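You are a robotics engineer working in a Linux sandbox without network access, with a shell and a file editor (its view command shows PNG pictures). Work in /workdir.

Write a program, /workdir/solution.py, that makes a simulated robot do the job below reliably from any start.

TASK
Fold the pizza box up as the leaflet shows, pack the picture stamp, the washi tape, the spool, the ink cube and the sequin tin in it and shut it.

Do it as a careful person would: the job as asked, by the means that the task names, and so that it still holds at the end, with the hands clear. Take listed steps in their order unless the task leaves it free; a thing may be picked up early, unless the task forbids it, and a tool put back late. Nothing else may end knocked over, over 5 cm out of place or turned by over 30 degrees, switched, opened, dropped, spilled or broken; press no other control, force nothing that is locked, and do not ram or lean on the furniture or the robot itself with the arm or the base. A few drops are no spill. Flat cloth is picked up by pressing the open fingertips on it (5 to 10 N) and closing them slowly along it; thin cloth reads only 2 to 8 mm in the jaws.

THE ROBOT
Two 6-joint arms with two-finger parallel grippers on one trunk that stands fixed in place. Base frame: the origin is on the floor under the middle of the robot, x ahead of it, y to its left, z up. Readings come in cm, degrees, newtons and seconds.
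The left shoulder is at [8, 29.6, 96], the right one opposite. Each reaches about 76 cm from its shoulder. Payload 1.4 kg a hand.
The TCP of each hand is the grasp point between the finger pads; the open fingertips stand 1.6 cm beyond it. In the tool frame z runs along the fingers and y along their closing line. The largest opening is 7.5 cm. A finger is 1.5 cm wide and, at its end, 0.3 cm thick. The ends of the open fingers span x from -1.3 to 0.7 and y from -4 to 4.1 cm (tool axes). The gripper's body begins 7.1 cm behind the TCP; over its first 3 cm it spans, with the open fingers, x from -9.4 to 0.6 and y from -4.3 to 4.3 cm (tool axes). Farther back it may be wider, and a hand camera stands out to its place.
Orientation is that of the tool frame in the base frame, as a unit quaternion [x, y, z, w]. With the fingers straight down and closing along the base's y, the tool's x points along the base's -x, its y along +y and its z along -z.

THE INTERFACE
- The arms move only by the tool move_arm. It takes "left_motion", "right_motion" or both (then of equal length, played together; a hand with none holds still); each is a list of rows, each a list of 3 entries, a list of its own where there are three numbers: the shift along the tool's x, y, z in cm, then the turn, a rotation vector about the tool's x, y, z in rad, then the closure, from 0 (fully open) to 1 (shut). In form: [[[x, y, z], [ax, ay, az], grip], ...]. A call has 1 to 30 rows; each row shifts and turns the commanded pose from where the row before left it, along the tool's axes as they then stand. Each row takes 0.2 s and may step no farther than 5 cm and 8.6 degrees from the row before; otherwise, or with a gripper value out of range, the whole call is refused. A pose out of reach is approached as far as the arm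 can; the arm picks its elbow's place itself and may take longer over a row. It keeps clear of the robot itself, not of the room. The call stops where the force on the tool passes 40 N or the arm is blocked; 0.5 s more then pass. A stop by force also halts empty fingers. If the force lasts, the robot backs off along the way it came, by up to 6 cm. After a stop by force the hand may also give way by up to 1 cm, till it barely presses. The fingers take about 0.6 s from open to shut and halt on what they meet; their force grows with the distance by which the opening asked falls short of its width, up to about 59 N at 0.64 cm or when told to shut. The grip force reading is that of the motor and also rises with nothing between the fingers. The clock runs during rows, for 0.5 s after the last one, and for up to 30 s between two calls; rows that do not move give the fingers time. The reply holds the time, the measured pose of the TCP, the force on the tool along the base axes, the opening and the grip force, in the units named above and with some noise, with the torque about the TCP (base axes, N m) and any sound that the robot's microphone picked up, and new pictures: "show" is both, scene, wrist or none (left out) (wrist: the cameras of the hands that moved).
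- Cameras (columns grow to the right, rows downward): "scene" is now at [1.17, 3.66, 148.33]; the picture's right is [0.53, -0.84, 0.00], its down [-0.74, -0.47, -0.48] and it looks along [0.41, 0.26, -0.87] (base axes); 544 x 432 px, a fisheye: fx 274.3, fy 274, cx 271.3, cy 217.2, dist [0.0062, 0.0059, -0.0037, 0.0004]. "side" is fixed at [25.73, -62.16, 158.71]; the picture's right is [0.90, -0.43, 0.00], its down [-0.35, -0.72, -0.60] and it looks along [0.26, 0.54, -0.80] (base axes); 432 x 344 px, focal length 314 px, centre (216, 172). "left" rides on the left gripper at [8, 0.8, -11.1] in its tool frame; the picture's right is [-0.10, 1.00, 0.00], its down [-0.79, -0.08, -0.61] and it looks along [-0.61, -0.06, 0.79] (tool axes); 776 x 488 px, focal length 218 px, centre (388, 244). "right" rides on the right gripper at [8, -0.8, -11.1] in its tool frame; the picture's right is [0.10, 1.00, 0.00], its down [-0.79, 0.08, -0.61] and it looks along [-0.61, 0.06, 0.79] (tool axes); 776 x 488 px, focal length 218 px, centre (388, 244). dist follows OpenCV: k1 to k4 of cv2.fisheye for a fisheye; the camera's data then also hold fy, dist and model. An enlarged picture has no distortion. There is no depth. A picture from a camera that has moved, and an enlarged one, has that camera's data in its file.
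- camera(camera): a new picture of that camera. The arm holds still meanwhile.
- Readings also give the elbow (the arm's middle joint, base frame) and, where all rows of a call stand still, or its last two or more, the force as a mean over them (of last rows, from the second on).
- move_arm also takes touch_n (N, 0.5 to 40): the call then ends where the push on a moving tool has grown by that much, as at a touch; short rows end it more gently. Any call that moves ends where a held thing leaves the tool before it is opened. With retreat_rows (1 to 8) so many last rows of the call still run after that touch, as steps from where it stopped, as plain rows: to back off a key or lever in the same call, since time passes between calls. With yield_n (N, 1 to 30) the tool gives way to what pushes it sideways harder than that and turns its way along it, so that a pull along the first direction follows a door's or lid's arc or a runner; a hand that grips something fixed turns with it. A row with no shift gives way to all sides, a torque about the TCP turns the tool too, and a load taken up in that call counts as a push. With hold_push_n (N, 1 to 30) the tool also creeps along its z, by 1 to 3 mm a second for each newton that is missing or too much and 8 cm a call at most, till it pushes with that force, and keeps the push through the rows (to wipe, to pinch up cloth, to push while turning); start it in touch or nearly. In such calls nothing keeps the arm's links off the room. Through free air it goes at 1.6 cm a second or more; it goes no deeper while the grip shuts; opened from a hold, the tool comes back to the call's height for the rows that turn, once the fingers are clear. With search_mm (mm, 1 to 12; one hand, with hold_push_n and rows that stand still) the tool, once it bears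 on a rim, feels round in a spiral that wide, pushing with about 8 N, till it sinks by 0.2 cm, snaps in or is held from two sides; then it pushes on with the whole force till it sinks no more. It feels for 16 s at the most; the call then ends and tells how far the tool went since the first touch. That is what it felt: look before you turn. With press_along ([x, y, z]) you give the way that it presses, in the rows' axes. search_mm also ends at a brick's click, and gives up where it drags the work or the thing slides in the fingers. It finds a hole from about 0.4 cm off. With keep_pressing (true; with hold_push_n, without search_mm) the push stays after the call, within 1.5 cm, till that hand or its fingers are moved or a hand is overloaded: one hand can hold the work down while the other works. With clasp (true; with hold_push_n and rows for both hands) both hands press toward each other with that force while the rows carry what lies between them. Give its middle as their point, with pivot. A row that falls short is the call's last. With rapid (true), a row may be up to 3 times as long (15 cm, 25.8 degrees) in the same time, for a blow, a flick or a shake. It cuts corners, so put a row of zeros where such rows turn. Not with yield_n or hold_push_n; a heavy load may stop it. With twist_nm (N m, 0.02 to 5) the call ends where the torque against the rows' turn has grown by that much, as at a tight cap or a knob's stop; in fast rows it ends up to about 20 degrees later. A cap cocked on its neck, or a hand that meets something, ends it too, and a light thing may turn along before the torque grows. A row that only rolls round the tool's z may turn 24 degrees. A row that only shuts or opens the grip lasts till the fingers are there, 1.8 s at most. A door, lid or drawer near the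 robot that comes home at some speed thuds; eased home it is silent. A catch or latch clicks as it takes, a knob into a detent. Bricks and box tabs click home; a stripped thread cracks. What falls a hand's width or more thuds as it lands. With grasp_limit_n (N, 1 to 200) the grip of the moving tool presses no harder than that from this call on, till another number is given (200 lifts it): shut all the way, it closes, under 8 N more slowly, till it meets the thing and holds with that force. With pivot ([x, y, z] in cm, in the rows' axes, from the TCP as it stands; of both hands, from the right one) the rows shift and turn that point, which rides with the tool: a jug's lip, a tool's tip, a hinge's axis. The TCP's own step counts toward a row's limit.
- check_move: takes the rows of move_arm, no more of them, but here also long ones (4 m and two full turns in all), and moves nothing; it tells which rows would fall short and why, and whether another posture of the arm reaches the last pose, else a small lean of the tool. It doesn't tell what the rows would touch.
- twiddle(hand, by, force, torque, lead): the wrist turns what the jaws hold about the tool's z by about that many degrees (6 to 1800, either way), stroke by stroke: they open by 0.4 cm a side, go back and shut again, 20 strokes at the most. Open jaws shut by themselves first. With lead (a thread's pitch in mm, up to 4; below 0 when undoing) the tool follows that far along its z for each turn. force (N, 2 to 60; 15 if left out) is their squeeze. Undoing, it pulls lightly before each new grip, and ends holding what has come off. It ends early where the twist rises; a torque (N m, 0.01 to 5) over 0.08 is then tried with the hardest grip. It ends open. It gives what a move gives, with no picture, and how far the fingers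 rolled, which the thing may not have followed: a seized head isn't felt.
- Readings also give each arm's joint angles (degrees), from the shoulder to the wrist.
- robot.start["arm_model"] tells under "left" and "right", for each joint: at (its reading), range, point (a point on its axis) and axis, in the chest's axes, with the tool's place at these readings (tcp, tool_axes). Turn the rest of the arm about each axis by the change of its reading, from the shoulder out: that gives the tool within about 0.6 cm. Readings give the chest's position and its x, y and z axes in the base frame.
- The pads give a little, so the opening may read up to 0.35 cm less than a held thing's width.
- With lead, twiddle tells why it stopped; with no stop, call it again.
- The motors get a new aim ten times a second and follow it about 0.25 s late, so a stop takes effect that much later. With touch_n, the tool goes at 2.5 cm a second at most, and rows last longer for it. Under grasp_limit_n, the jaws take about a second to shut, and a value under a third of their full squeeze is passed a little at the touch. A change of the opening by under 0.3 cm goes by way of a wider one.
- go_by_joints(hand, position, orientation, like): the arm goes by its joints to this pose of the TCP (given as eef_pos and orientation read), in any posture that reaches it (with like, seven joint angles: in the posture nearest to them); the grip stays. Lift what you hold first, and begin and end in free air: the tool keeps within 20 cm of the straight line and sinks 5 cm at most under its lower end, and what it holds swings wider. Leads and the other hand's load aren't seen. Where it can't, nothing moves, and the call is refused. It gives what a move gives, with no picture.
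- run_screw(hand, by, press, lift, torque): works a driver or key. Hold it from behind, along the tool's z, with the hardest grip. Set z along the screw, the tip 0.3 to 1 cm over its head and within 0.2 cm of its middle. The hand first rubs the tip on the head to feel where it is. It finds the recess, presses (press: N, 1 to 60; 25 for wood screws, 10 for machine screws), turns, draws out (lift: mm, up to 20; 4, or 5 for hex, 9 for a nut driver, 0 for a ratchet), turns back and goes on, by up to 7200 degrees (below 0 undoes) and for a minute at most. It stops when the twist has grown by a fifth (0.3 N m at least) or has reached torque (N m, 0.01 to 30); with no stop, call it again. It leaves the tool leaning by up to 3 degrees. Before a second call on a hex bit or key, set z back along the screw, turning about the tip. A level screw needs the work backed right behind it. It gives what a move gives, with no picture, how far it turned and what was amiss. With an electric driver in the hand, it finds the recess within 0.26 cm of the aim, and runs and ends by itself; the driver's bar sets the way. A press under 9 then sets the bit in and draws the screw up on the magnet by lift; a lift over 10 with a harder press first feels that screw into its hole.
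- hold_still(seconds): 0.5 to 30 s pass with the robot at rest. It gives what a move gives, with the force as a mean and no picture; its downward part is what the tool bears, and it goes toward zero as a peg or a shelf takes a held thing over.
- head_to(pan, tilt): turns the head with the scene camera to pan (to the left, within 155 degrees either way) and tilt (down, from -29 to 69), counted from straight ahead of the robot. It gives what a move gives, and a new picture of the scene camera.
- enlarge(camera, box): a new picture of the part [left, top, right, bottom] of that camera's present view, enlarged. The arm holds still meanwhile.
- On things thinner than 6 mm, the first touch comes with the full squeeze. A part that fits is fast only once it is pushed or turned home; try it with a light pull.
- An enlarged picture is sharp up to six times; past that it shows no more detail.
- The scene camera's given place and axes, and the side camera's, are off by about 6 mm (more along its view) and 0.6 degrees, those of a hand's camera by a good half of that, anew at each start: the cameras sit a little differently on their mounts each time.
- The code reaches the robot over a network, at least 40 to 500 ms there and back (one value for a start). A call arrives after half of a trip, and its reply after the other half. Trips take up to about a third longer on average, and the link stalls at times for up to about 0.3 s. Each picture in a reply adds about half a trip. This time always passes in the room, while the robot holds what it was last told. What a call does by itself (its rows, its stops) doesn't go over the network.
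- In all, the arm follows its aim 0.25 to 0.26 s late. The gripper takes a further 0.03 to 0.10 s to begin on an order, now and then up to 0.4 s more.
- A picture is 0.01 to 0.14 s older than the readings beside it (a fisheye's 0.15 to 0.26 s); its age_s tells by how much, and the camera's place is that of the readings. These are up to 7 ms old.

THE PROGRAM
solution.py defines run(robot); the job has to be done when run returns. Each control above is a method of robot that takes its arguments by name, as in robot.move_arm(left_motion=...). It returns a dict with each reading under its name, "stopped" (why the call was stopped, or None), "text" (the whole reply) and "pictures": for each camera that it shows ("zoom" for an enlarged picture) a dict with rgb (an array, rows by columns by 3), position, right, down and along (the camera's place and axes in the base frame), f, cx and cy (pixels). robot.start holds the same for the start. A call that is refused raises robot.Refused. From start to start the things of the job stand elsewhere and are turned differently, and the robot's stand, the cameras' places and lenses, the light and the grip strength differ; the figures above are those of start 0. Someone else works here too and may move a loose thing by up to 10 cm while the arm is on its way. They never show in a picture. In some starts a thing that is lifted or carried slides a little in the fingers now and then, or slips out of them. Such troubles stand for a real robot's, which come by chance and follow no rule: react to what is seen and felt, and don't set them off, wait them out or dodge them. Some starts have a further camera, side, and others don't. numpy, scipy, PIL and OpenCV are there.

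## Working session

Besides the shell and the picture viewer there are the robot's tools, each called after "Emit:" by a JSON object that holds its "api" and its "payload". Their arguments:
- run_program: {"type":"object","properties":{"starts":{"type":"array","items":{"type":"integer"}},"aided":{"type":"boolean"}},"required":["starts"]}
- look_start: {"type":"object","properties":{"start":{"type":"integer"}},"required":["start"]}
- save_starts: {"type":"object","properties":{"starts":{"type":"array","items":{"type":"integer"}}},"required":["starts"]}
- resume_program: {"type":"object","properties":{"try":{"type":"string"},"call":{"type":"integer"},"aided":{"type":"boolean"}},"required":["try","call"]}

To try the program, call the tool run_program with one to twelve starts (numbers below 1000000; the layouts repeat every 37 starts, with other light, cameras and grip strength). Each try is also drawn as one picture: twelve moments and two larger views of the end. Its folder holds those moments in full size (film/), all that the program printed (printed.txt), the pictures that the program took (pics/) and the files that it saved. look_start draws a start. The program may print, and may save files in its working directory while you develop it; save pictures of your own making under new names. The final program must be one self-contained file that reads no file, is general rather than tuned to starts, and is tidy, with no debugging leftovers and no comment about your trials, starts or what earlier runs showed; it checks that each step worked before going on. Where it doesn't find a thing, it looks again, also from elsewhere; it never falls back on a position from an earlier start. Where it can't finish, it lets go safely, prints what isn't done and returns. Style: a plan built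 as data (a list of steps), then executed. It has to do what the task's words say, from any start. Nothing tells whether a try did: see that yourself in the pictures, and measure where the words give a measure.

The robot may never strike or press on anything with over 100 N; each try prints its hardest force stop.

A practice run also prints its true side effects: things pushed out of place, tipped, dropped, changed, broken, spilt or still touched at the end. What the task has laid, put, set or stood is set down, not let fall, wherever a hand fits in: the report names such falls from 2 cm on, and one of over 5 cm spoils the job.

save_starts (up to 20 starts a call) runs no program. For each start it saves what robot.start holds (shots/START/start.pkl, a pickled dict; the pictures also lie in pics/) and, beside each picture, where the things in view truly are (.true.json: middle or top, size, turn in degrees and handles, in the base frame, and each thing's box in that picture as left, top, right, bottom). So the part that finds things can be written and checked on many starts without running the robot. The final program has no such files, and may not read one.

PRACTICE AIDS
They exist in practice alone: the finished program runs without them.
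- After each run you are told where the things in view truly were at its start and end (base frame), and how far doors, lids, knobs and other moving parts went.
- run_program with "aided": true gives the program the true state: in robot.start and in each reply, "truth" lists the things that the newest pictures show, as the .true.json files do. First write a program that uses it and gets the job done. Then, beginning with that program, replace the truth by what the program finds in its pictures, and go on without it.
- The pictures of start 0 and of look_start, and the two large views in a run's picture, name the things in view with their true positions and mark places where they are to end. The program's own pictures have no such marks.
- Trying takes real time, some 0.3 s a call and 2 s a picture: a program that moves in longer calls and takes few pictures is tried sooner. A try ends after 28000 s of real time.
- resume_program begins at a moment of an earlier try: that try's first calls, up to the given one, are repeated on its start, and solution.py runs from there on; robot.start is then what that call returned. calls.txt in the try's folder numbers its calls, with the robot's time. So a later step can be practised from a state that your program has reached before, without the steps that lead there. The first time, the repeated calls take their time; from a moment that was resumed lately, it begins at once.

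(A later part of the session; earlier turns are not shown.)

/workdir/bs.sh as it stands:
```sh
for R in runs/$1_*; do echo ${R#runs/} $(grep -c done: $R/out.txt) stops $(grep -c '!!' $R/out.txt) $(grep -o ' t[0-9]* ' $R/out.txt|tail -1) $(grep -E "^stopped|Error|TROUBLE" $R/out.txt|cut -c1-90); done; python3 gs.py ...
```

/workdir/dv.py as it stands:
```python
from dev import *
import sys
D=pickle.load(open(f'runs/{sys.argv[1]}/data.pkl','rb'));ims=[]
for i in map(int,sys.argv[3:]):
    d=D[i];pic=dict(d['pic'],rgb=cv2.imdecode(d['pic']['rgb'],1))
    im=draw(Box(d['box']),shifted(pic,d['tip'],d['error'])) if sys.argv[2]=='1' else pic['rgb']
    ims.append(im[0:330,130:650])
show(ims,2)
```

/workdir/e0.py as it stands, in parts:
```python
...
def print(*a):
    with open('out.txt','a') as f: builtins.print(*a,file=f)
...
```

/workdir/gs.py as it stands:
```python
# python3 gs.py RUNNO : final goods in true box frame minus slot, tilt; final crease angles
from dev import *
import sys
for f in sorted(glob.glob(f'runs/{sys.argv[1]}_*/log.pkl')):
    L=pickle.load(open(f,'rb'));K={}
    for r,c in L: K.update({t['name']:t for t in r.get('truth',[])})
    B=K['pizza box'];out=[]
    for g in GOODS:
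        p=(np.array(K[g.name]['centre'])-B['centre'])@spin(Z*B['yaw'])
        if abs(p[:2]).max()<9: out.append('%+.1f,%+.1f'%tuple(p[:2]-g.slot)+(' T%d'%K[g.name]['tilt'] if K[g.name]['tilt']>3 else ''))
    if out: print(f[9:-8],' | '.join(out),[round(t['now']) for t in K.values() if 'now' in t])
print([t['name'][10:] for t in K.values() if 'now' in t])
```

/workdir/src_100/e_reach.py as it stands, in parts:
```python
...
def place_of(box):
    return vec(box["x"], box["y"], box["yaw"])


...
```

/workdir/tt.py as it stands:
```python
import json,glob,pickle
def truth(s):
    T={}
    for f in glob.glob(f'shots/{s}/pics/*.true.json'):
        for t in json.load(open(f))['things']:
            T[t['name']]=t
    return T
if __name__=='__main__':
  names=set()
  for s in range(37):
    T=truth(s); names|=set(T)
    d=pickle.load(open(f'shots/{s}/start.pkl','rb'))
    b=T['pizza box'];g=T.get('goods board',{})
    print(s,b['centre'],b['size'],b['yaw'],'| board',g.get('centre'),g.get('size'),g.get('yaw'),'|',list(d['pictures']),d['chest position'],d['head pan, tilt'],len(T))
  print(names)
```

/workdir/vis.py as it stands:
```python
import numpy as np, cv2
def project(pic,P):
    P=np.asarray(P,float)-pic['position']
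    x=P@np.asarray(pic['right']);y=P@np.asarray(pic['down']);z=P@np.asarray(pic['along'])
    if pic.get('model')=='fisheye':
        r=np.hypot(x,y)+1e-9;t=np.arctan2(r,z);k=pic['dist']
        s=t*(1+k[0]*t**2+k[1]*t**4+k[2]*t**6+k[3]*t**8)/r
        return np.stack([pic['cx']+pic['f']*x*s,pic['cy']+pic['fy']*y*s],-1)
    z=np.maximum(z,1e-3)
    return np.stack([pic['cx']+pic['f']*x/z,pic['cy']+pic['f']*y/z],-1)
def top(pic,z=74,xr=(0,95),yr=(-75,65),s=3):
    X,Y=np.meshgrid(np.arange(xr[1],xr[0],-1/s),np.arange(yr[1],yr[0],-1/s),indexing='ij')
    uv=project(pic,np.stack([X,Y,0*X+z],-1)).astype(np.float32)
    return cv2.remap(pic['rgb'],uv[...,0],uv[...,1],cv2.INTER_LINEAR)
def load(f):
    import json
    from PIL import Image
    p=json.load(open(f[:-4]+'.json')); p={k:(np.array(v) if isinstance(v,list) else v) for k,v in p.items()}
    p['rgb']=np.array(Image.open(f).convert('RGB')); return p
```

```bash
cd /workdir; sh bs.sh 101
```

```text
101_start1 12 stops 6 t1878
101_start21 12 stops 3 t1688
101_start26 12 stops 3 t1947
101_start27 12 stops 2 t1560
101_start28 12 stops 3 t1608
101_start29 12 stops 2 t1637
101_start30 12 stops 4 t1810
101_start31 12 stops 3 t1595
101_start32 1 stops 1 t1477 stopped, as the left side did not come right in 30 attempts; not done: stand the sides up,
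101_start33 12 stops 1 t1900
101_start34 12 stops 1 t1598
101_start36 12 stops 3 t1644
start1 -0.0,-1.1 | +0.0,-1.0 | +0.2,-0.1 | -0.1,-1.1 | +0.0,-0.3 [90, 88, 90, 88, 94, 90, 85, 90, 90, 92, 88, 90, 90, 90]
start21 -0.2,+0.3 | -0.1,+0.5 | -0.1,-0.3 T6 | -0.1,-0.0 | -0.1,-0.2 [90, 90, 86, 94, 90, 90, 90, 90, 88, 98, 94, 85, 90, 90]
start26 -0.1,-0.2 | +0.0,+0.2 | -0.3,+0.2 | +0.2,-0.7 | -0.0,-0.3 [90, 90, 90, 90, 88, 88, 93, 90, 90, 89, 94, 84, 89, 90]
start27 -0.2,-0.1 | +0.1,-0.3 | -0.1,+0.2 | +0.3,-0.3 | -0.0,+0.1 [88, 90, 94, 84, 88, 90, 96, 90, 90, 88, 90, 93, 90, 90]
start28 -0.2,-0.6 | -0.3,-0.6 | -0.2,+0.6 | -0.1,-0.7 | -0.1,-0.4 [87, 90, 94, 90, 90, 89, 89, 88, 89, 93, 85, 90, 90, 89]
start29 +0.1,+0.5 | +0.1,+0.5 | -0.1,+0.2 | +0.2,-0.1 | -0.0,+0.1 [90, 90, 90, 90, 88, 89, 92, 90, 90, 84, 94, 97, 90, 90]
start30 -0.0,+0.4 | -0.1,+0.7 | -0.1,+0.5 | -0.1,-0.2 | +0.1,-0.1 [90, 90, 90, 90, 88, 93, 88, 90, 85, 94, 90, 90, 89, 90]
start31 -0.1,+0.1 | -0.1,+0.2 | -0.2,+0.2 | -0.2,-0.1 | -0.0,-0.0 [90, 90, 90, 90, 90, 90, 90, 88, 90, 94, 84, 90, 89, 90]
start33 -0.1,+0.1 | -0.0,-0.3 | -0.2,-0.0 | -0.0,-0.5 | +0.1,-0.4 [90, 90, 90, 88, 89, 88, 93, 89, 90, 85, 93, 90, 98, 90]
start34 +0.3,+0.2 | +0.2,+0.2 | -0.2,+0.2 | +0.6,-0.3 | +0.1,+0.5 [88, 92, 90, 90, 90, 90, 90, 90, 88, 90, 94, 90, 90, 84]
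start36 +0.3,+0.0 | -0.1,-0.3 | -0.0,+0.1 | -0.0,-0.3 | +0.2,+0.2 [90, 90, 90, 90, 88, 90, 88, 92, 84, 94, 89, 89, 90, 90]
['right side', 'right back ear', 'right front ear', 'right lid wing', 'back wall', 'front wall', 'wall top', 'inner wall', 'lid flap', 'lid', 'left lid wing', 'left back ear', 'left side', 'left front ear']
```

```bash
cd /workdir && cut -c1-140 runs/101_start32/out.txt | head -50; sed -n 1,290p src/f_fold.py
```

```text
 L0 c10/5 t16 r m1.0 x 48 y -13 yaw 188
 L1 c12/6 t21 r m1.0 x 46 y -14
 L3 c16/8 t30 r m1.0 y -13
 L4 c18/9 t33 r m1.0 x 44
 L5 c20/10 t39 r m1.0 x 47
 L6 c22/11 t43 r m0.9 x 42 y -20
 L7 c24/12 t47 r m1.0 x 45 y -14
 L8 c26/13 t50 r m1.0 x 50 y -11
 L9 c34/17 t65 l m1.0 x 47 y -14
 L10 c36/18 t68 l m1.0 x 46 yaw 185
 spot 53 ink cube [43.9 30.7 74.8] [-0.4 -1.2]
 spot 55 spool [35.8 25.9 74.8] [-0.3 -1. ]
 spot 57 washi tape [35.5 17.2 74.8] [-0.3 -1.1]
 spot 59 sequin tin [51.3 26.4 74.8] [-0.4 -1.2]
 spot 61 picture stamp [43.3 21.9 74.8] [-0.4 -1.1]
V right side 0 0 right 27 44
 L19 c82/45 t148 r m1.0 x 47
V right side 0 0 right 45 53
 L20 c92/54 t161 r m0.9 x 46
V right side 0 0 right 55 63
 L22 c104/64 t176 r m0.9 x 45
V right side 0 0 right 65 73
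 L24 c116/74 t192 r m1.0 x 43
V right side 0 0 right 75 87
V right side 0 0 right 88 102
 L27 c148/103 t244 r m0.9 x 44
V right side 0 0 right 103 111
 L28 c158/112 t257 r m0.9 x 43
V right side 0 0 right 113 131
V right side 0 0 right 132 144
V right side 0 0 right 145 157
V right side 0 0 right 158 171
 L33 c223/172 t354 r m1.0 x 45
V right side 0 0 right 172 180
 L34 c233/181 t367 r m0.9 x 43
V right side 0 0 right 182 194
 L36 c249/195 t386 r m0.9 x 45
V right side 0 0 right 196 204
 L38 c261/205 t401 r m1.0 x 44
V right side 0 0 right 206 214
 L40 c273/215 t416 r m0.9 x 42
V right side 0 0 right 216 224
 L42 c285/225 t431 r m0.9 x 41
V right side 0 0 right 226 234
 L44 c297/235 t445 r m0.9 x 40
V right side 0 0 right 236 253
 L46 c318/254 t474 r m0.9 x 41 y -13 Rside 13
V right side 0 0 right 254 263
V right side 1 1 right 264 273
V right side 2 1 right 274 283
# The tasks of folding.

PAUSE = 5  # rows in a second


def springs_back(angle):
    """Where a crease comes to rest after it was held at this angle."""
    return max(0.0, 0.6 * (angle - 10))


class Task:
    """Tells the ways to do it, makes one attempt, and tells whether it is done."""

    attempts = 4

    def prepare(self, job):
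        """Finds what the task has to know besides the box."""

    def next_ways(self, box):
        """Ways of which one should be within reach too before this task is begun."""

    def approach(self, job, arm, way, rest):
        job.steady(job.other(arm), rest)
        job.go(arm, job.in_room(way.poses[0]))
        job.look(arm)
        if rest and not job.resting:
            job.steady(job.other(arm), rest)
            job.go(arm, job.in_room(way.poses[0]))

    def check(self, job, arm, way):
        ways = self.ways(placed(job.box, (0, 0, 0)))
        pose = job.in_room(next((again for again in ways if again.key == way.key), way).poses[0])
        if arm.margin(pose) > -12:
            job.go(arm, pose)
            job.look(arm)
        else:
            job.look(arm, views=(0, 45, -45))


class Fold(Task):
    """Bends a panel up until it rests at least at the given angle.

    The inner finger holds the card down beside the crease while the outer one lifts the panel's edge,
    a little more in each attempt, and at last lays it over so that it springs back upright.
    """

    attempts = 30
    PRESS = 23
    TIGHT = (0.24, 0.32, 0.4, 0.28, 0.36)  # one after the other while the edge slips off

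    def __init__(self, name, depth, least, over, stations=(-4, -2, 0, 2, 4), held=9):
        self.name, self.depth, self.least, self.over, self.stations = name, depth, least, over, stations
        self.held, self.lifted_from, self.slips, self.ease, self.extra = held, None, 0, 0, 0

    def angle(self, box):
        return box[self.name]

    def done(self, job):
        return self.angle(job.box) >= self.least and self.name not in job.spans

    def check(self, job, arm, way):
        super().check(job, arm, way)
        if self.name in job.spans:
            job.look(arm, views=(0, 45, -45))

    def edge(self, box):
        """How far out and up the panel's edge lies."""
        return self.depth * cos(self.angle(box)), self.depth * sin(self.angle(box))

    def hover(self, box, pinch):
        x, z = self.edge(box)
        return pinch.outer(x + 0.7, max(z + 2, 4))

    def ways(self, box):
        def poses(pinch):
            first = [pinch.outer(self.depth + 0.6, -0.6, -8)] if self.angle(box) < 12 else []
            middle = [pinch.inner(-2, 0, 7), pinch.inner(-3.5, 0, 36, 6)] if self.angle(box) < 48 else []
            last = [] if self.over is None else [pinch.inner(-4.5, 0, 7), pinch.inner(-6, 0, 31, 3)]
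            return [self.hover(box, pinch), *first, *middle, *last]
        return pinch_ways(box, self.name, self.stations, poses, (self.name,))

    def attempt(self, job, arm, key):
        self.body, self.arm, self.pinch = job.body, arm, Pinch(job.box, self.name, *key)
        angle = self.angle(job.box)
        self.body.move(arm, self.hover(job.box, self.pinch))
        flat = angle < 5 or self.lifted_from is not None and angle < min(12, self.lifted_from + 2)
        self.slips += self.lifted_from is not None and angle < self.lifted_from + 4
        self.lifted_from, self.extra = None if flat else angle, 0
        try:
            roll, reached = self.bite() if flat else self.lift(*self.edge(job.box))
            self.release(roll)
            job.expect(self.outcome(max(angle, springs_back(reached))))
            self.ease = max(0, self.ease - 1)
        except Stopped:
            self.ease = min(6, self.ease + 3)
            self.body.back_off(arm, WIDEST, 1)
            job.expect(self.outcome(angle + 5))

    def outcome(self, angle):
        return {self.name: angle}

    def move(self, *poses, **options):
        if not self.body.move(self.arm, *poses, **options):
            raise Stopped

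    def press(self, inset, roll, width, force=PRESS, squeeze_to=None, draw=0.0):
        """The pose that presses the inner finger on the card, inset from the crease.

        A share of the force draws inward, as far as the arm reaches, or that finger would slide to the crease.
        """
        tip, turn, _ = self.pinch.inner(-inset, 0, roll, width)
        force *= 1 + (self.extra - self.ease) / self.PRESS
        poses = [self.arm.pressing((tip, turn, squeeze_to or width), -force * (Z + share * self.pinch.out),
                                   self.pinch.crease - self.pinch.out * inset) for share in np.linspace(draw, 0, 6)]
        return next((pose for pose in poses if self.arm.margin(pose) > -6), poses[-1])

    def release(self, roll):
        """Eases off where the inner finger has come to be, so that it does not drag the box."""
        arm = self.arm
        inset = arm.width / 2 * cos(roll) - self.pinch.place(arm.pose()[0])[0] - 0.5
        easing = np.linspace((roll, min(WIDEST, arm.width + 0.5), 11), (roll / 2, WIDEST, 3), 4)
        self.move(*(self.press(inset, *stage) for stage in easing), self.pinch.inner(-inset, 1))

    def trim(self, force):
        """Corrects the push by what is felt."""
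        self.extra = np.clip(self.extra + 0.65 * (force - self.ease - self.arm.force[2]), -9, 16)

    def roll(self, rolls, inset, height, force, tight):
        """Rolls the hand in stages about the inner fingertip. The jaws follow the edge, a little too tight for it."""
        def span(roll):
            return inset * cos(roll) + self.depth * cos(self.steepness(inset, height, roll))

        arm = self.arm
        for before, after in zip(rolls, rolls[1:]):
            self.trim(force)
            width, asked = arm.width + span(after) - span(before), arm.command[2]
            change = width - tight - asked
            asked += 0 if -0.12 < change < 0.32 else -0.32 if abs(change) < 0.32 else change
            self.move(self.press(inset + 0.4, after, width, force, asked, np.interp(after, (0, 15), (0.1, 0.33))),
                      swing=1.1 if self.slips else 1.6, pace=0.4, grasp_limit_n=max(9, 50 * tight - before / 2))

    def steepness(self, inset, height, roll):
        """The angle between the panel and the jaws' line, with its edge this high on the outer finger."""
        return np.degrees(np.arcsin(min(1, (height + inset * sin(roll)) / self.depth)))

    def bite(self):
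        """Feels for the table beside the flat panel, butts the outer finger against the edge, squeezes and rolls."""
        arm, pinch, move, depth = self.arm, self.pinch, self.move, self.depth

        def finger():
            return pinch.place(arm.pose()[0])[0] + WIDEST / 2 * cos(8)

        move(pinch.outer(depth + 0.6, 1, -8))
        free, aim = arm.force[2], depth - 1.1
        for low in np.arange(0.1, -1.2, -0.2):
            move(pinch.outer(depth + 0.6, low, -8), pace=0.3)
            if arm.force[2] > free + 3:
                break
        move(pinch.outer(aim, low, -8), pace=0.7)
        for _ in range(2):
            if finger() > depth - 0.15:
                aim -= finger() - depth + 0.5
                move(pinch.outer(aim, low, -8))
        inset = WIDEST - 0.1 - finger()
        move(self.press(inset, -4, WIDEST, 16), swing=2)
        self.trim(16)
        move(self.press(inset, -3, WIDEST, 27), pace=0.2)
        move(*[self.press(inset, -3, WIDEST, 27, 5.9, 0.1)] * PAUSE, grasp_limit_n=18)
        if arm.width < 6.1:
            return 0, 0
        self.roll((-3, 4, 10, 16, 22), inset - (WIDEST - arm.width) / 2 - 0.3, 0.1, 26, 0.4)
        return 22, 32

    def lift(self, x, z):
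        """Takes the raised edge at (x, z) on the outer finger and rolls it up, or over once it will slide."""
        arm, pinch, move = self.arm, self.pinch, self.move
        inset = min(self.depth + 0.5, WIDEST - 0.55 - x)
        move(pinch.inner(-inset, 1), pinch.inner(-inset, 0.3), self.press(inset, 0, WIDEST, 14))
        self.trim(14)
        if self.steepness(inset, z, 0) > 48:
            move(self.press(inset, 0, WIDEST), self.press(inset, 12, WIDEST), swing=3, grasp_limit_n=14)
            self.trim(self.PRESS)
            return self.lay_over(inset, 20)
        tight = self.TIGHT[self.slips % len(self.TIGHT)]
        force = self.PRESS + 18 * (tight - self.TIGHT[0])
        move(self.press(inset, 0, WIDEST, force), *[self.press(inset, 0, 6.8, force, 6.4, 0.1)] * PAUSE,
             grasp_limit_n=min(18, 50 * tight))
        rolls = [roll for roll in (0, 7, 15, 23, 30) if roll + self.steepness(inset, z, roll) < (self.over or 180) + 5]
        self.roll(rolls, inset + arm.width - 6.7, z, force, tight)
        self.body.wait(3)
        if rolls[-1] < 30 or self.steepness(inset, z, 30) > 52:
            return self.lay_over(inset, 22)
        return 30, 30 + self.steepness(inset, z, 20)

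    def lay_over(self, inset, roll):
        """Closes the jaws so that the outer finger lays the panel over, and holds it there while the crease sets."""
        def laying(roll, width):
            return self.press(inset + 0.3, roll, width + 0.4, squeeze_to=width, draw=0.4)

        arm, move = self.arm, self.move
        opening = min(arm.command[2], 6.9)
        move(self.press(inset, roll, arm.width, squeeze_to=opening, draw=0.3), swing=5)
        reached = min(self.over, 111 + np.degrees(np.arcsin(min(1, inset * cos(24) / self.depth))))
        radius = min(2.6, 0.55 * inset)
        width = max(1.3, inset + radius * cos(reached) - 0.3)
        last = min(24, np.degrees(np.arctan2(radius * sin(reached), width)))
        count = int(max(0, opening - width) / 0.5) + 2
        closing = np.linspace((roll, opening), (24, min(width, opening)), count)[1:]
        for part in np.array_split(closing, min(3, count - 1)):
            self.trim(self.PRESS)
            move(*[laying(r, w) for r, w in part], swing=3, grasp_limit_n=14)
        self.trim(self.PRESS)
        move(*[laying(last, min(width, opening))] * self.held * PAUSE, swing=3)
        if reached == self.over:
            self.held, self.over = min(20, 2 * self.held + 2), self.over + 3
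        return last, reached


ON_LID = [(x, y) for x in (-4, 0, 4) for y in (18, 27)]
ON_FRONT = [(x, -15.8) for x in (-4, 0, 4)]
ON_CORNERS = [(x, -18) for x in (-5.8, 5.8)]


class PressSide(Task):
    """Presses a raised side far over by its edge, so that it springs back to upright and no farther."""

    attempts = 4

    def __init__(self, name):
        self.name, self.force = name, 20

    def done(self, job):
        return job.box[self.name] >= 86

    @staticmethod
    def on_arc(pinch, angle, radius=4.2):
        return pinch.outer(radius * cos(angle) + CARD / 2, radius * sin(angle), pinch.roll, 3.5)

    def ways(self, box):
        def poses(pinch):
            return [pinch.outer(3, 8, pinch.roll), *(self.on_arc(pinch, angle) for angle in (55, 150, 175))]
        ways = pinch_ways(box, self.name, (-3, 0, 3), poses, (self.name,), rolls=(0, 18))
        swept = [{self.name: angle} for angle in range(60, 170, 20)]
        return steadied(ways, presses(box, ON_LID + ON_FRONT, changes=swept))

    def attempt(self, job, arm, key):
        body, pinch, start = job.body, Pinch(job.box, self.name, *key), job.box[self.name] - 18
        beside = self.on_arc(pinch, start)
        if not (body.move(arm, (beside[0] + 3 * Z, *beside[1:]), beside, pace=1.5, grasp_limit_n=200)
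                and body.move(arm, *(self.on_arc(pinch, angle) for angle in np.linspace(start, 125, 7)), pace=0.8)):
            body.back_off(arm, 3.5)
            return job.expect({self.name: job.box[self.name]})
        body.bear_down(arm, [self.on_arc(pinch, angle) for angle in range(142, 166, 3)], -self.force * (Z + 0.35 * pinch.out))
        body.wait(10)
        body.move(arm, *(self.on_arc(pinch, angle) for angle in np.linspace(150, 72, 7)), pace=0.8)
        job.expect({self.name: 88, **{ear: job.box[ear] for ear in CREASES if PANELS[ear][0] == self.name}})
        self.force += 2


class TurnEar(Task):
    """Holds an ear from above and twists it in past the square, while the other hand steadies the box.

    An ear that is in already is held near its end, so that the finger leaves room to twist it farther.
    """

    attempts = 5

    def __init__(self, name, least, over):
        self.name, self.least, self.over = name, least, over
        self.side, self.at, self.out, _ = PANELS[name]

    def done(self, job):
        return job.box[self.name] > self.least

    def sweep(self, box):
        return max(box[self.name], 6), self.over if box[self.name] > 66 else 138

    def grip(self, box, key, angle, rise=0.0, width=0.0):
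        flip, lean = key
        turned = box.but({self.name: angle, self.side: 90})
        radius, z = (4.7, 3.0) if box[self.name] > 66 else (4.3 if flip else 2.6, 2.4)
        x, y = np.sign(self.at[0]) * (8.15 + z + rise), self.at[1] + self.out[1] * min(4.9, radius + 2 * abs(sin(lean)))
        yaw = heading(turned.way(*self.out, self.name)) + 180 * flip
        return turned.point(x, y, CARD / 2, self.name), hand_turn(yaw, lean, yaw), width

    def astride(self, box, key, rise):
        """The open hand at the ear as it stands, turned for the start of the sweep."""
        return self.grip(box, key, box[self.name], rise)[0], self.grip(box, key, self.sweep(box)[0])[1], 4.4

    def ways(self, box):
```

```bash
cd /workdir && cat t26.py fl.py; python3 t26.py 101 | cut -c1-200 | tail -30; python3 fl.py 101_start32 right 27 75 'right side'
```

```text
import pickle,glob,sys,numpy as np
np.set_printoptions(precision=2,suppress=True,linewidth=170)
for d in sorted(glob.glob(f'runs/{sys.argv[1]}*')):
    D=pickle.load(open(d+'/data.pkl','rb'))
    print(d)
    for i,x in enumerate(D):
        if len(sys.argv)>2 or i>=18:
            T={t['name']:t for t in x['truth']}.get('pizza box')
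            b=x['box'];e=np.array([b['x'],b['y'],b['yaw']])-(*T['centre'][:2],T['yaw']) if T else np.zeros(3)
            e[2]=(e[2]+180)%360-180
            print(' ',i,x['arm'][0],x['joints'].round(0),'res',x['error']-x['model'],'box',e,round(x['match']['all'],2))
# RUN ARM FROM TO crease : compact force log (H = inward lateral force felt, b = box creep inward, i = true inset of the inner finger as read)
from dev import *
import sys
exec(open('src/x_dbg.py').read())
run,n=sys.argv[1:3];name=sys.argv[5]
L=pickle.load(open(f'runs/{run}/log.pkl','rb'));D=pickle.load(open(f'runs/{run}/data.pkl','rb'))
looks={d['call']:d for d in D};B=None;B0=None;err=np.zeros(6)
for i,(r,c) in list(enumerate(L))[:int(sys.argv[4])]:
    B=tbox(r,B)
    if i in looks and looks[i]['arm']==n: err=looks[i]['error'];B0=B;E=Box(looks[i]['box'])
    if i<int(sys.argv[3]): continue
    T=Rotation.from_quat(r[n+'_orientation']).as_matrix();t=r[n+'_eef_pos']+T@TIP+err[:3];T=spin(err[3:])@T
    if i in looks: print(f"\n{i} el{r[n+'_joint angles'][3]:.0f}",end=': ')
    _,at,out,_=PANELS[name];o=B.way(*out);creep=(B0.point(*at)-B.point(*at))@o
    y=T[:,1]*np.sign(T[:,1]@o);w=r[n+'_width'];ins=(E.point(*at)-(t-y*w/2))@o-creep
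    F=np.array(r[n+'_contact_force'])
    if t[2]<76.5: print(f"[N{F[2]:.0f} H{F@o:.0f} r{np.degrees(np.arcsin(y[2])):.0f} i{ins:.1f}{' z%.1f'%((t+y*w/2)[2]-74) if B[name]<3 else ''} w{w:.1f}/{r[n+'_grasp_force']:.0f} a{B[name]:.0f}{f' b{creep:.1f}' if abs(creep)>.15 else ''}{'!'*bool(r['stopped'])}]",end='')
print()
  73 r [ -7.  51.  72.  53. 102.  72.] res [-0.    0.01  0.13  0.38  0.02  0.05] box [ 0.22 -0.85  0.12] 0.88
  74 r [ -8.  41.  84.  50. 102.  72.] res [ 0.01 -0.    0.12  0.31 -0.02  0.05] box [ 0.21 -0.83 -0.02] 1.0
  75 r [ -9.  38.  89.  49. 102.  73.] res [0.01 0.01 0.07 0.17 0.05 0.04] box [ 0.35 -0.99 -0.62] 0.98
  76 r [-20.  48.  79.  54.  88. -27.] res [ 0.04 -0.02 -0.01  0.56 -0.32 -0.06] box [ 0.31 -0.97 -0.57] 0.94
  77 r [-19.  47.  80.  53.  88. -27.] res [ 0.02 -0.01 -0.05  0.59 -0.36 -0.04] box [ 0.23 -0.94 -0.59] 0.94
  78 r [-19.  47.  80.  53.  88. -26.] res [ 0.02 -0.02 -0.03  0.66 -0.2  -0.03] box [ 0.25 -0.63 -0.3 ] 0.92
  79 r [-17.  46.  81.  54.  88. -25.] res [ 0.01 -0.02 -0.07  0.77 -0.23 -0.03] box [ 0.24 -0.63 -0.16] 0.93
  80 l [ 46.  58.  48.  61.  77. -28.] res [-0.06 -0.1  -0.    0.19  0.04  0.09] box [ 0.26 -0.46 -0.71] 0.83
  81 l [46. 45. 67. 51. 87.  4.] res [-0.04  0.02 -0.01 -0.07 -0.02  0.11] box [ 0.26 -0.54 -0.79] 0.86
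  82 l [ 47.  61.  44.  55.  74. -26.] res [-0.03 -0.01 -0.01  0.26 -0.21  0.05] box [ 0.31 -0.4  -0.66] 0.82
  83 l [49. 56. 46. 60. 87.  4.] res [-0.04  0.03 -0.03  0.19 -0.41  0.13] box [ 0.33 -0.44 -0.8 ] 0.89
  84 l [ 52.  52.  59.  56.  79. -22.] res [-0.01  0.02 -0.08 -0.07 -0.2   0.07] box [ 0.27 -0.43 -0.71] 0.84
  85 l [53. 60. 36. 76. 87.  4.] res [ 0.03  0.02 -0.09 -0.25 -0.22  0.13] box [ 0.23 -0.44 -0.81] 0.9
  86 l [ 54.  62.  43.  55.  76. -19.] res [ 0.01  0.   -0.08  0.01  0.12  0.04] box [ 0.25 -0.4  -0.52] 0.93
  87 l [56. 59. 41. 63. 88.  4.] res [ 0.01  0.03 -0.12  0.27 -0.04  0.17] box [ 0.25 -0.42 -0.71] 0.89
  88 r [ 39.  17. 120.  43.  88. -58.] res [-0.   -0.02  0.15  0.39 -0.4  -0.08] box [ 0.26 -0.42 -0.64] 0.95
  89 l [ 46.  59.  50.  46.  70. -25.] res [ 0.    0.02 -0.09  0.52 -0.01  0.1 ] box [ 0.39 -0.2  -0.24] 0.95
  90 l [50. 46. 69. 38. 87.  4.] res [ 0.07  0.16 -0.09  0.23 -0.05  0.22] box [ 0.32 -0.35 -0.47] 0.92
  91 l [40. 54. 58. 69. 87. 53.] res [ 0.04  0.01  0.17 -0.32  0.43  0.09] box [ 0.32 -0.27 -0.41] 0.95
  92 r [  -5.   12.  124.   45.   88. -102.] res [-0.04  0.24  0.1   0.59 -0.33 -0.23] box [ 0.26 -0.32 -0.02] 0.9
  93 r [  -3.    8.  118.   55.   88. -100.] res [-0.03  0.15  0.08  0.55 -0.41 -0.15] box [ 0.2  -0.53 -0.57] 0.95
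  94 r [-36.  46.  76.  66.  40. -36.] res [-0.04 -0.03  0.12  0.46 -0.52 -0.1 ] box [ 0.23 -0.51 -0.46] 0.91
  95 l [ 29.  39. 111.   1.  55.  53.] res [ 0.01  0.01  0.27  0.18 -0.04  0.04] box [ 0.58 -0.47 -0.35] 0.8
  96 l [ 26.  28. 108.  24.  59.  46.] res [ 0.01 -0.04  0.03  0.4   0.39  0.  ] box [ 0.45 -0.31 -0.79] 0.8
  97 l [ 31.  35. 101.  22.  62.  52.] res [ 0.01 -0.01  0.18 -0.52 -0.08  0.01] box [ 0.5  -0.56 -0.78] 0.88
  98 l [ 32.  37. 100.  22.  63.  53.] res [ 0.01 -0.    0.07 -0.69 -0.03  0.02] box [ 0.44 -0.67 -0.98] 0.89
  99 l [ 28.  30. 106.  23.  61.  48.] res [-0.01 -0.04  0.11 -0.8   0.11 -0.01] box [ 0.68 -0.51 -0.19] 0.89
  100 l [ 21.  21. 112.  30.  59.  42.] res [-0.   -0.04  0.22 -0.49  0.21 -0.01] box [ 0.78 -0.36  0.03] 0.83
  101 r [ 46.  46.  65.  70.  87. -53.] res [ 0.08  0.   -0.03  1.23 -0.31  0.1 ] box [ 0.67 -0.38 -0.12] 0.99
  102 r [ 46.  47.  64.  72.  88. -52.] res [ 0.13 -0.01 -0.13  1.19 -0.12 -0.01] box [ 0.59 -0.37  0.02] 0.97

27 el124: [N2 H-1 r-8 i1.6 z2.0 w7.5/0 a-0][N2 H4 r-8 i1.5 z1.1 w7.5/0 a-0][N2 H0 r-8 i1.6 z0.9 w7.5/0 a-0][N2 H-1 r-8 i1.6 z0.8 w7.5/0 a-0][N8 H2 r-8 i1.5 z0.7 w7.5/0 a-0][N8 H8 r-4 i1.8 z0.5 w7.5/0 a-0][N6 H6 r-2 i2.1 z0.4 w7.5/0 a0][N2 H5 r-5 i2.3 z0.5 w7.5/0 a-0 b1.6][N18 H-3 r-3 i1.6 z0.1 w7.5/0 a-0 b1.6][N27 H-5 r-1 i1.3 z-0.1 w7.4/0 a-0 b1.6][N24 H3 r-1 i0.9 z0.0 w6.7/14 a0 b1.6][N21 H5 r5 i1.1 w6.3/5 a9 b1.6][N20 H7 r11 i1.3 z0.7 w5.7/0 a0 b1.6][N30 H4 r17 i1.5 z0.6 w5.1/0 a0 b1.6][N26 H9 r22 i1.5 z0.6 w4.4/0 a0 b1.6][N-2 H-4 r1 i0.8 z1.7 w7.5/0 a0 b1.6]
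45 el121: [N-1 H-2 r-8 i1.6 z2.0 w7.5/0 a0][N3 H0 r-8 i1.6 z1.2 w7.5/0 a0][N1 H4 r-8 i3.4 z1.2 w7.5/0 a0][N25 H-1 r-2 i2.6 z0.3 w7.5/0 a-0][N24 H-3 r-1 i2.5 z0.3 w7.5/0 a-0][N22 H-3 r0 i1.3 z0.3 w5.9/0 a-0][N-4 H-1 r0 i2.1 z1.7 w7.5/0 a-0 b-1.6]
54 el125: 
55 el125: [N2 H0 r-8 i1.6 z1.2 w7.5/0 a-0][N2 H2 r-8 i3.3 z1.2 w7.5/0 a-0][N28 H-1 r-2 i2.4 z0.2 w7.4/0 a-0][N23 H-2 r-0 i2.4 z0.2 w7.4/0 a-0][N23 H-1 r0 i1.5 z0.2 w6.0/4 a-0][N-2 H-5 r0 i2.1 z1.7 w7.5/0 a0 b-1.3]
64 el128: 
65 el128: [N2 H2 r-8 i1.7 z1.1 w7.5/0 a0][N-2 H3 r-8 i3.4 z1.3 w7.5/0 a0][N24 H-2 r-1 i2.4 z0.2 w7.5/0 a-0][N27 H-3 r1 i2.2 z-0.0 w7.4/0 a-0][N24 H0 r0 i1.4 z0.1 w6.0/3 a-0][N-2 H-3 r-0 i2.1 z1.6 w7.5/0 a-0 b-1.3]
74 el126: 
```

```bash
cd /workdir && python3 - <<'E'
from dev import *
np.set_printoptions(precision=1,suppress=True,linewidth=200)
D=pickle.load(open('runs/101_start32/data.pkl','rb'))
for k,d in enumerate(D[:24]):
    B={t['name']:t for t in d['truth']}.get('pizza box')
    print(k,d['arm'][0],d['joints'].round(),'place',place_of(d['box']),'before',d['before'],'err',d['error'],round(d['match']['all'],2),B and B['centre'])
print(d['offsets'],d['mounts'])
E
```

```text
0 r [14. 49. 58. 72. 90. 18.] place [ 47.6 -13.1 188.1] before [0. 0. 0. 0. 0. 0.] err [-0.1 -0.2 -0.1 -3.   6.1 -0.5] 0.96 [47.4, -13.6, 74.1]
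1 r [ 34.  49.  65.  38.  90. -57.] place [ 45.7 -14.5 186.6] before [-1.9 -2.9 -1.6 -4.1  4.8 -2.4] err [-2.  -3.  -2.1 -4.9  5.8 -2.3] 0.98 [47.4, -13.6, 74.1]
2 r [ 24.  34. 105.  -8.  85.  54.] place [ 44.9 -14.6 186.1] before [-2.6 -2.2 -2.7 -2.9  6.6 -2.6] err [-2.4 -2.1 -2.8 -2.3  6.4 -1.9] 1.0 [47.4, -13.6, 74.1]
3 r [ 38.  66.  31.  63. 116.  64.] place [ 46.5 -13.3 185.5] before [-1.8 -2.6 -1.6 -4.5  4.6 -2.3] err [-3.1 -3.6 -5.  -8.2  9.2 -2.7] 0.99 [47.4, -13.6, 74.1]
4 r [-14.  16. 109.  49.  59.  25.] place [ 44.4 -13.9 185.5] before [-2.7  0.2 -0.5  0.9  7.9 -2. ] err [-1.8 -0.1  0.5  1.1  5.3 -2.8] 0.97 [47.4, -13.6, 74.1]
5 r [ 20.  65.  33.  62.  61. -68.] place [ 47.  -13.1 185.7] before [-2.5 -1.6 -1.9 -3.2  7.1 -2.3] err [-4.3 -2.3 -4.7 -6.  12.6 -2.7] 0.98 [47.4, -13.6, 74.1]
6 r [ 52.  16. 110.  50. 119. -28.] place [ 41.7 -20.3 185.3] before [-1.2 -2.1 -0.1 -5.5  2.9 -2.1] err [-2.  -3.   2.9  0.3 -7.4 -4.4] 0.88 [47.4, -13.6, 74.1]
7 r [ 34.  32. 108.  -9.  92. -58.] place [ 45.5 -13.7 185.9] before [-1.7 -1.8 -2.8 -3.4  6.  -2.6] err [-1.6 -1.9 -3.  -4.3  6.1 -2.7] 0.97 [47.4, -13.6, 74.1]
8 r [ 21.  66.  31.  63.  61. -67.] place [ 50.1 -11.5 191. ] before [-2.5 -1.8 -2.  -3.5  7.2 -2.3] err [-2.4 -0.7 -5.3 -7.2 13.1  2. ] 0.98 [47.4, -13.6, 74.1]
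9 l [ 52.  57.  50.  43.  91. -18.] place [ 47.1 -14.2 187.3] before [0. 0. 0. 0. 0. 0.] err [-0.2  0.  -0.5  1.  -0.  -0.3] 0.98 [47.4, -13.6, 74.1]
10 l [42. 58. 58. 21. 90.  1.] place [ 46.  -14.9 185. ] before [-1.3 -0.7 -0.6  1.3  0.1 -2.4] err [-1.3 -0.7 -0.4  1.4 -0.2 -2.5] 0.99 [47.4, -13.6, 74.1]
11 l [28. 41. 87. 45. 61. 42.] place [ 45.9 -14.7 184.8] before [-1.2 -0.4 -0.3  0.   0.  -2.8] err [-1.2 -0.5 -0.1 -0.  -0.1 -2.8] 0.93 [47.4, -13.6, 74.1]
12 l [ 57.  54.  63.  55. 119. -42.] place [ 46.  -14.8 184.6] before [-0.9 -0.6 -0.2  1.4  1.  -2.9] err [-0.9 -0.7 -0.4  1.1  1.2 -2.9] 0.94 [47.4, -13.6, 74.1]
13 l [ 52.  34. 108.  -4.  87.  58.] place [ 46.1 -14.9 184.7] before [-1.3 -0.4 -0.5  1.1 -0.3 -3. ] err [-1.3 -0.4 -0.7  1.5 -0.3 -3.2] 0.99 [47.4, -13.6, 74.1]
14 l [ 67.  68.  43.  26.  93. -55.] place [ 46.  -14.9 184.6] before [-1.5 -0.5 -0.5  1.3 -0.5 -3. ] err [-1.5 -0.4 -0.9  1.2 -0.5 -2.9] 0.99 [47.4, -13.6, 74.1]
15 l [ 45.  23. 126. -11.  95. -54.] place [ 46.  -14.9 184.7] before [-0.9 -0.7 -0.4  1.4  0.1 -3. ] err [-0.8 -0.7 -0.2  1.1  0.1 -3.1] 0.95 [47.4, -13.6, 74.1]
16 l [23. 36. 82. 59. 61. 37.] place [ 46.  -14.9 184.6] before [-0.9 -0.6 -0.2 -0.3  0.1 -3. ] err [-0.9 -0.7 -0.  -0.5 -0.  -3. ] 0.93 [47.4, -13.6, 74.1]
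17 l [59. 66. 46. 25. 88. 59.] place [ 46.1 -15.  184.8] before [-1.6 -0.4 -0.7  1.1 -0.3 -3.1] err [-1.7 -0.3 -0.9  1.3 -0.5 -3.2] 0.97 [47.4, -13.6, 74.1]
18 r [ 20.  20. 124.  22.  62. -76.] place [ 45.9 -14.9 184.6] before [-2.1 -2.4 -1.1 -3.5  7.1 -3.6] err [-2.  -2.5 -1.2 -4.   7.4 -3.7] 0.94 [47.4, -13.6, 74.1]
19 r [ 19.  20. 123.  23.  61. -77.] place [ 47.4 -14.7 183.2] before [-2.  -2.4 -1.1 -3.7  7.3 -3.7] err [-2.1 -2.4 -1.1 -4.   7.7 -3.6] 0.97 [49.0, -13.6, 74.1]
20 r [ 19.  22. 121.  22.  61. -75.] place [ 45.9 -14.7 184.1] before [-2.1 -2.4 -1.2 -3.8  7.5 -3.6] err [-2.  -2.4 -1.2 -3.9  7.6 -3.7] 0.95 [47.4, -13.5, 74.2]
21 r [ 20.  20. 125.  21.  61. -76.] place [ 45.8 -14.7 184.2] before [-2.  -2.4 -1.2 -3.8  7.4 -3.6] err [-2.  -2.5 -1.3 -4.   7.7 -3.8] 0.97 [47.4, -13.5, 74.2]
22 r [ 20.  19. 125.  21.  61. -76.] place [ 44.7 -14.6 184.8] before [-2.  -2.4 -1.2 -3.8  7.4 -3.7] err [-2.  -2.4 -1.2 -4.   7.5 -3.7] 0.95 [46.1, -13.4, 74.1]
23 r [ 21.  17. 128.  20.  61. -76.] place [ 44.6 -14.5 184.9] before [-2.  -2.4 -1.1 -3.9  7.3 -3.7] err [-2.  -2.4 -1.3 -4.1  7.5 -3.8] 0.97 [46.1, -13.4, 74.1]
{'left': array([ 1.4,  0.7, -0.4,  0.6, -0.5, -1.9]), 'right': array([-2.1,  2.1, -0.8,  5.9,  1.2,  1.5])} {'left': array([ 0.1, -0.1,  0.2]), 'right': array([ 0.5, -0.1,  0.2])}
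```

```bash
cd /workdir && python3 dv.py 101_start32 1 2 3 5 6; cat src/c_fit.py
```

```text
# Fitting the box's edges to pictures.


class Sight:
    """A picture made ready for fitting: where it shows card, where the dark robot, and where any edge."""

    def __init__(self, pic, box, room=None):
        self.pic = pic
        self.logs = np.log(cv2.GaussianBlur(pic["rgb"].astype(np.float32), (0, 0), 0.7) + 10)
        warmth, light = self.logs[..., 0] - self.logs[..., 2], self.logs[..., 1]
        on_card = (self.outline(box, pic) > 0) & (warmth > 0.3)
        card, lit = (np.median(warmth[on_card]), np.percentile(light[on_card], 80)) if on_card.any() else (0.55, 5)
        self.brown = np.clip((warmth - card + 0.27) / 0.12, -1, 1)
        dark = ((self.brown < 0) & (light < lit - 0.65)).astype(np.uint8)
        self.free = 1 - cv2.dilate(cv2.erode(dark, np.ones((7, 7))), np.ones((13, 13))).astype(np.float32)
        self.gain = self.brown * self.free
        if room:
            rows, columns = np.indices(warmth.shape)[..., None]
            rays = ray(pic, columns, rows)
            points = pic["position"] + rays * (TABLE - pic["position"][2]) / np.minimum(rays[..., 2:], -1e-3)
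            self.gain[~room.bare(points) & (self.gain > 0)] = 0

    @staticmethod
    def outline(box, camera):
        """The pixels that the box covers."""
        mask = np.zeros(camera["rgb"].shape[:2], np.uint8)
        points = box.carry(np.vstack([MARK_AT + Z * CARD / 2, MARK_AT - Z * CARD / 2]), np.tile(MARK_PANEL, 2))
        uv = (project(camera, points) * 4).round().astype(np.int32)
        ahead = np.where((points - camera["position"]) @ camera["along"] > 1, np.tile(MARK_PANEL, 2), -1)
        for panel in set(ahead) - {-1}:
            cv2.fillConvexPoly(mask, cv2.convexHull(uv[ahead == panel]), 1, shift=2)
        return mask

    def marks(self, box, camera):
        """The edge marks in view: flat place, panel, normal in the picture, weight, and whether card lies beyond."""
        eye, middle = camera["position"], box.carry(MARK_AT, MARK_PANEL)
        face, cut = (((box.carry(MARK_AT + way, MARK_PANEL) - middle) * (eye - middle)).sum(1) for way in (Z, MARK_OUT))
        bend = np.array([0.0] + [box[name] for name in CREASES])[np.maximum(MARK_PANEL, MARK_BEYOND)]
        border, rim = np.sign(face)[:, None] * CARD / 2, MARK_BEYOND < 0
        mitre = np.where(rim, 0, np.tan(np.radians(bend.clip(-90, 90) / 2)))[:, None] * MARK_OUT
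        near, far = rim | (abs(bend) > 25), rim & (cut > 0)
        flat = np.vstack([(MARK_AT + border * (Z - mitre))[near], (MARK_AT - border * Z)[far]])
        out, panel = (np.concatenate([column[near], column[far]]) for column in (MARK_OUT, MARK_PANEL))
        points = box.carry(flat, panel)
        uv, ahead, inward = (project(camera, box.carry(flat + way, panel))
                             for way in (0, 0.1 * np.cross(Z, out), -0.1 * out))
        normal = unit((ahead - uv)[:, ::-1] * (1, -1))
        normal *= np.sign(((uv - inward) * normal).sum(1))[:, None]
        others = np.arange(len(NAMES)) != panel[:, None]
        hidden = ((box.crossings(eye, points, 0.05) < -0.3) & others).any(1)
        beside = points + 0.2 * (normal[:, :1] * camera["right"] + normal[:, 1:] * camera["down"])
        on_card = (~np.isnan(box.crossings(eye, beside, 0.1)) & others).any(1)
        on_card[:near.sum()] |= far[near]
        keep = ~hidden & ((points - eye) @ camera["along"] > 2) & (sample(self.free, uv[None])[0] > 0.99)
        crowd = np.exp(-((uv[keep, None] - uv[keep]) ** 2).sum(-1) / 60).sum(1)
        return flat[keep], panel[keep], normal[keep], 1 / crowd, on_card[keep]

    def profiles(self, uv, normal, on_card, reach):
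        """For each mark and each step along its normal, how much the picture looks like its edge (0 to 1)."""
        steps = np.arange(-reach - 3, reach + 4.0)[:, None]
        lines = [uv[:, None] + steps * normal[:, None] + k * normal[:, None, ::-1] * (1, -1) for k in (-3, -1, 1, 3)]
        logs = np.array([sample(self.logs, line) for line in lines])
        brown, free = (np.mean([sample(image, line) for line in lines], 0) for image in (self.brown, self.free))
        contrast = abs(logs[:, :, 4:-2] - logs[:, :, 2:-4]).max(-1).mean(0)
        edge = contrast ** 3 / (contrast ** 3 + 0.11 ** 3) * (0.75 + 0.25 * np.minimum(1, 2 * contrast))
        before, after = (brown[:, :-6] + brown[:, 1:-5]) / 2, (brown[:, 5:-1] + brown[:, 6:]) / 2
        suits = np.where(on_card[:, None], 0.45 + 0.3 * np.maximum(before, after), 0.5 + 0.3 * before - 0.2 * after)
        return edge * suits * (free[:, 3:-3] > 0.99)

    def evidence(self, box, camera):
        """How well the picture bears the box out: card and edges where it has them count for it, else against."""
        flat, panel, normal, weight, on_card = self.marks(box, camera)
        if len(flat) < 12:
            return -50.0, {}
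        found = self.profiles(project(camera, box.carry(flat, panel)), normal, on_card, 2).max(1)
        match = {NAMES[i]: np.average(found[panel == i] > 0.3, weights=weight[panel == i]) for i in set(panel)}
        match["all"] = np.average(found > 0.3, weights=weight)
        return 2.5 * weight @ (found - 0.33) + self.gain[self.outline(box, camera) > 0].sum() / 120, match


class Fit:
    """The box and the camera's error that explain a picture best, starting from what was known with its doubts."""

    def __init__(self, sight, box, about, error, doubt, loose):
        self.sight, self.base, self.about, self.names = sight, box, about, list(loose)
        self.known = np.r_[error, [box[name] for name in loose]]
        self.doubt = np.maximum(np.r_[doubt, list(loose.values())], 1e-3)
        self.values = self.known.copy()
        self.chance = np.random.default_rng(0)

    def state(self, values):
        return self.base.but(dict(zip(self.names, values[6:]))), shifted(self.sight.pic, self.about, values[:6])

    def surprise(self, values):
        return np.minimum(5 * np.log1p(((values - self.known) / self.doubt) ** 2 / 9), 45 / self.doubt).sum(-1)

    def worth(self, values):
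        return self.sight.evidence(*self.state(values))[0] - self.surprise(values)

    def settle(self, values, spread, without=(), silhouette=False):
        """Lets many guesses, spread around the values, slide onto the nearest edges, and returns the best."""
        marks = self.sight.marks(*self.state(values))
        skipped = np.isin(marks[1], hanging_on(without)) | marks[4] & silhouette
        flat, panel, normal, weight, on_card = (column[~skipped] for column in marks)
        if len(flat) < 12:
            return values

        def pixels(guess):
            box, camera = self.state(guess)
            return project(camera, box.carry(flat, panel))

        uv, reach = pixels(values), 60 if spread > 0.5 else 16
        slope = np.array([((pixels(values + 0.01 * e) - uv) * normal).sum(1) / 0.01 for e in np.eye(len(values))])
        profiles = self.sight.profiles(uv, normal, on_card, reach).astype(np.float32)
        peaks = profiles * (profiles >= cv2.dilate(profiles, np.ones((1, 3))))
        steps, rows = np.arange(-reach, reach + 1), np.arange(len(uv))
        pairs = (slope[:, None] * slope).reshape(-1, len(uv))
        guesses = values + spread * self.doubt * self.chance.normal(size=(1500 if spread > 0.5 else 30, len(values)))
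        guesses[0] = values
        for width, count in ((6, 80), (4, 40), (2.5, 12), (1.7, 1)):
            scores = peaks[:, None] * np.exp(-0.5 * ((steps[:, None] - steps) / width) ** 2, dtype=np.float32)
            nearest = scores.argmax(2)
            for move in range(4):
                offsets = (guesses - values) @ slope
                peak = nearest[rows, (offsets + reach + 0.5).clip(0, 2 * reach).astype(int)]
                gaps = steps[peak] - offsets
                pull = weight * peaks[rows, peak] * np.exp(-0.5 * (gaps / width) ** 2)
                if move == 0:
                    best = np.argsort(self.surprise(guesses) - 2.5 * pull.sum(1))[:count]
                    guesses, gaps, pull = guesses[best], gaps[best], pull[best]
                pull *= 2.5 / width ** 2
                matrix = (pull @ pairs.T).reshape(-1, len(values), len(values)) + np.diag(self.doubt ** -2)
                drift = (pull * gaps) @ slope.T - (guesses - self.known) / self.doubt ** 2
                guesses = guesses + np.linalg.solve(matrix, drift[..., None])[..., 0]
        return guesses[0]

    def scan(self, values, name, low, high):
        """The values with that angle of one crease which is worth most. The inner wall bends along with the top."""
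        way = np.r_[np.zeros(6), [key == name or (name, key) == ("top", "inner") for key in self.names]]
        angles = np.arange(low, high, {"back": 1.2, "lid": 1.5, "front": 2.5, "top": 2.0}.get(name, 3.5))
        return max([values, *(np.where(way, angle, values) for angle in angles)], key=self.worth)

    def roam(self, shift, swivel):
        """Seeks a box that may have moved far, and goes on from the likeliest place."""
        def covered(guess):
            return self.sight.gain[self.sight.outline(*self.state(guess)) > 0].sum()

        spread = np.r_[np.zeros(6), [{"x": shift, "y": shift, "yaw": swivel}.get(key, 0) for key in self.names]]
        guesses = [self.known] * 6
        for narrow in (1.0, 0.5, 0.25):
            more = np.repeat(guesses, 25, 0)
            guesses = sorted([*guesses, *(more + narrow * spread * self.chance.normal(size=more.shape))], key=covered)[-6:]
        settled = []
        for self.known in guesses:
            settled.append(self.settle(self.settle(self.known, 1.0), 1.0))
        self.values = max(settled, key=lambda guess: self.sight.evidence(*self.state(guess))[0])
        self.known = np.where(spread, self.values, self.known)

    def solve(self, spans):
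        """Finds the place first, then each crease that may lie anywhere in a span, then all together.

        While the match is poor it starts again from the box's silhouette alone.
        """
        found = []
        for without, silhouette in ((spans, False), (spans, True), ((), True)):
            values = self.settle(self.values, 1.0, without, silhouette)
            for name in CREASES * (1 + any(PANELS[name][0] in spans for name in spans)):
                if name in spans:
                    values = self.scan(values, name, *spans[name])
            found.append(self.settle(self.settle(values, 0.3, (), silhouette), 0.1))
            self.values = max(found, key=self.worth)
            box, camera = self.state(self.values)
            match = self.sight.evidence(box, camera)[1]
            if match.get("all", 0) > 0.88:
                break
        return box, self.values[:6], match
```

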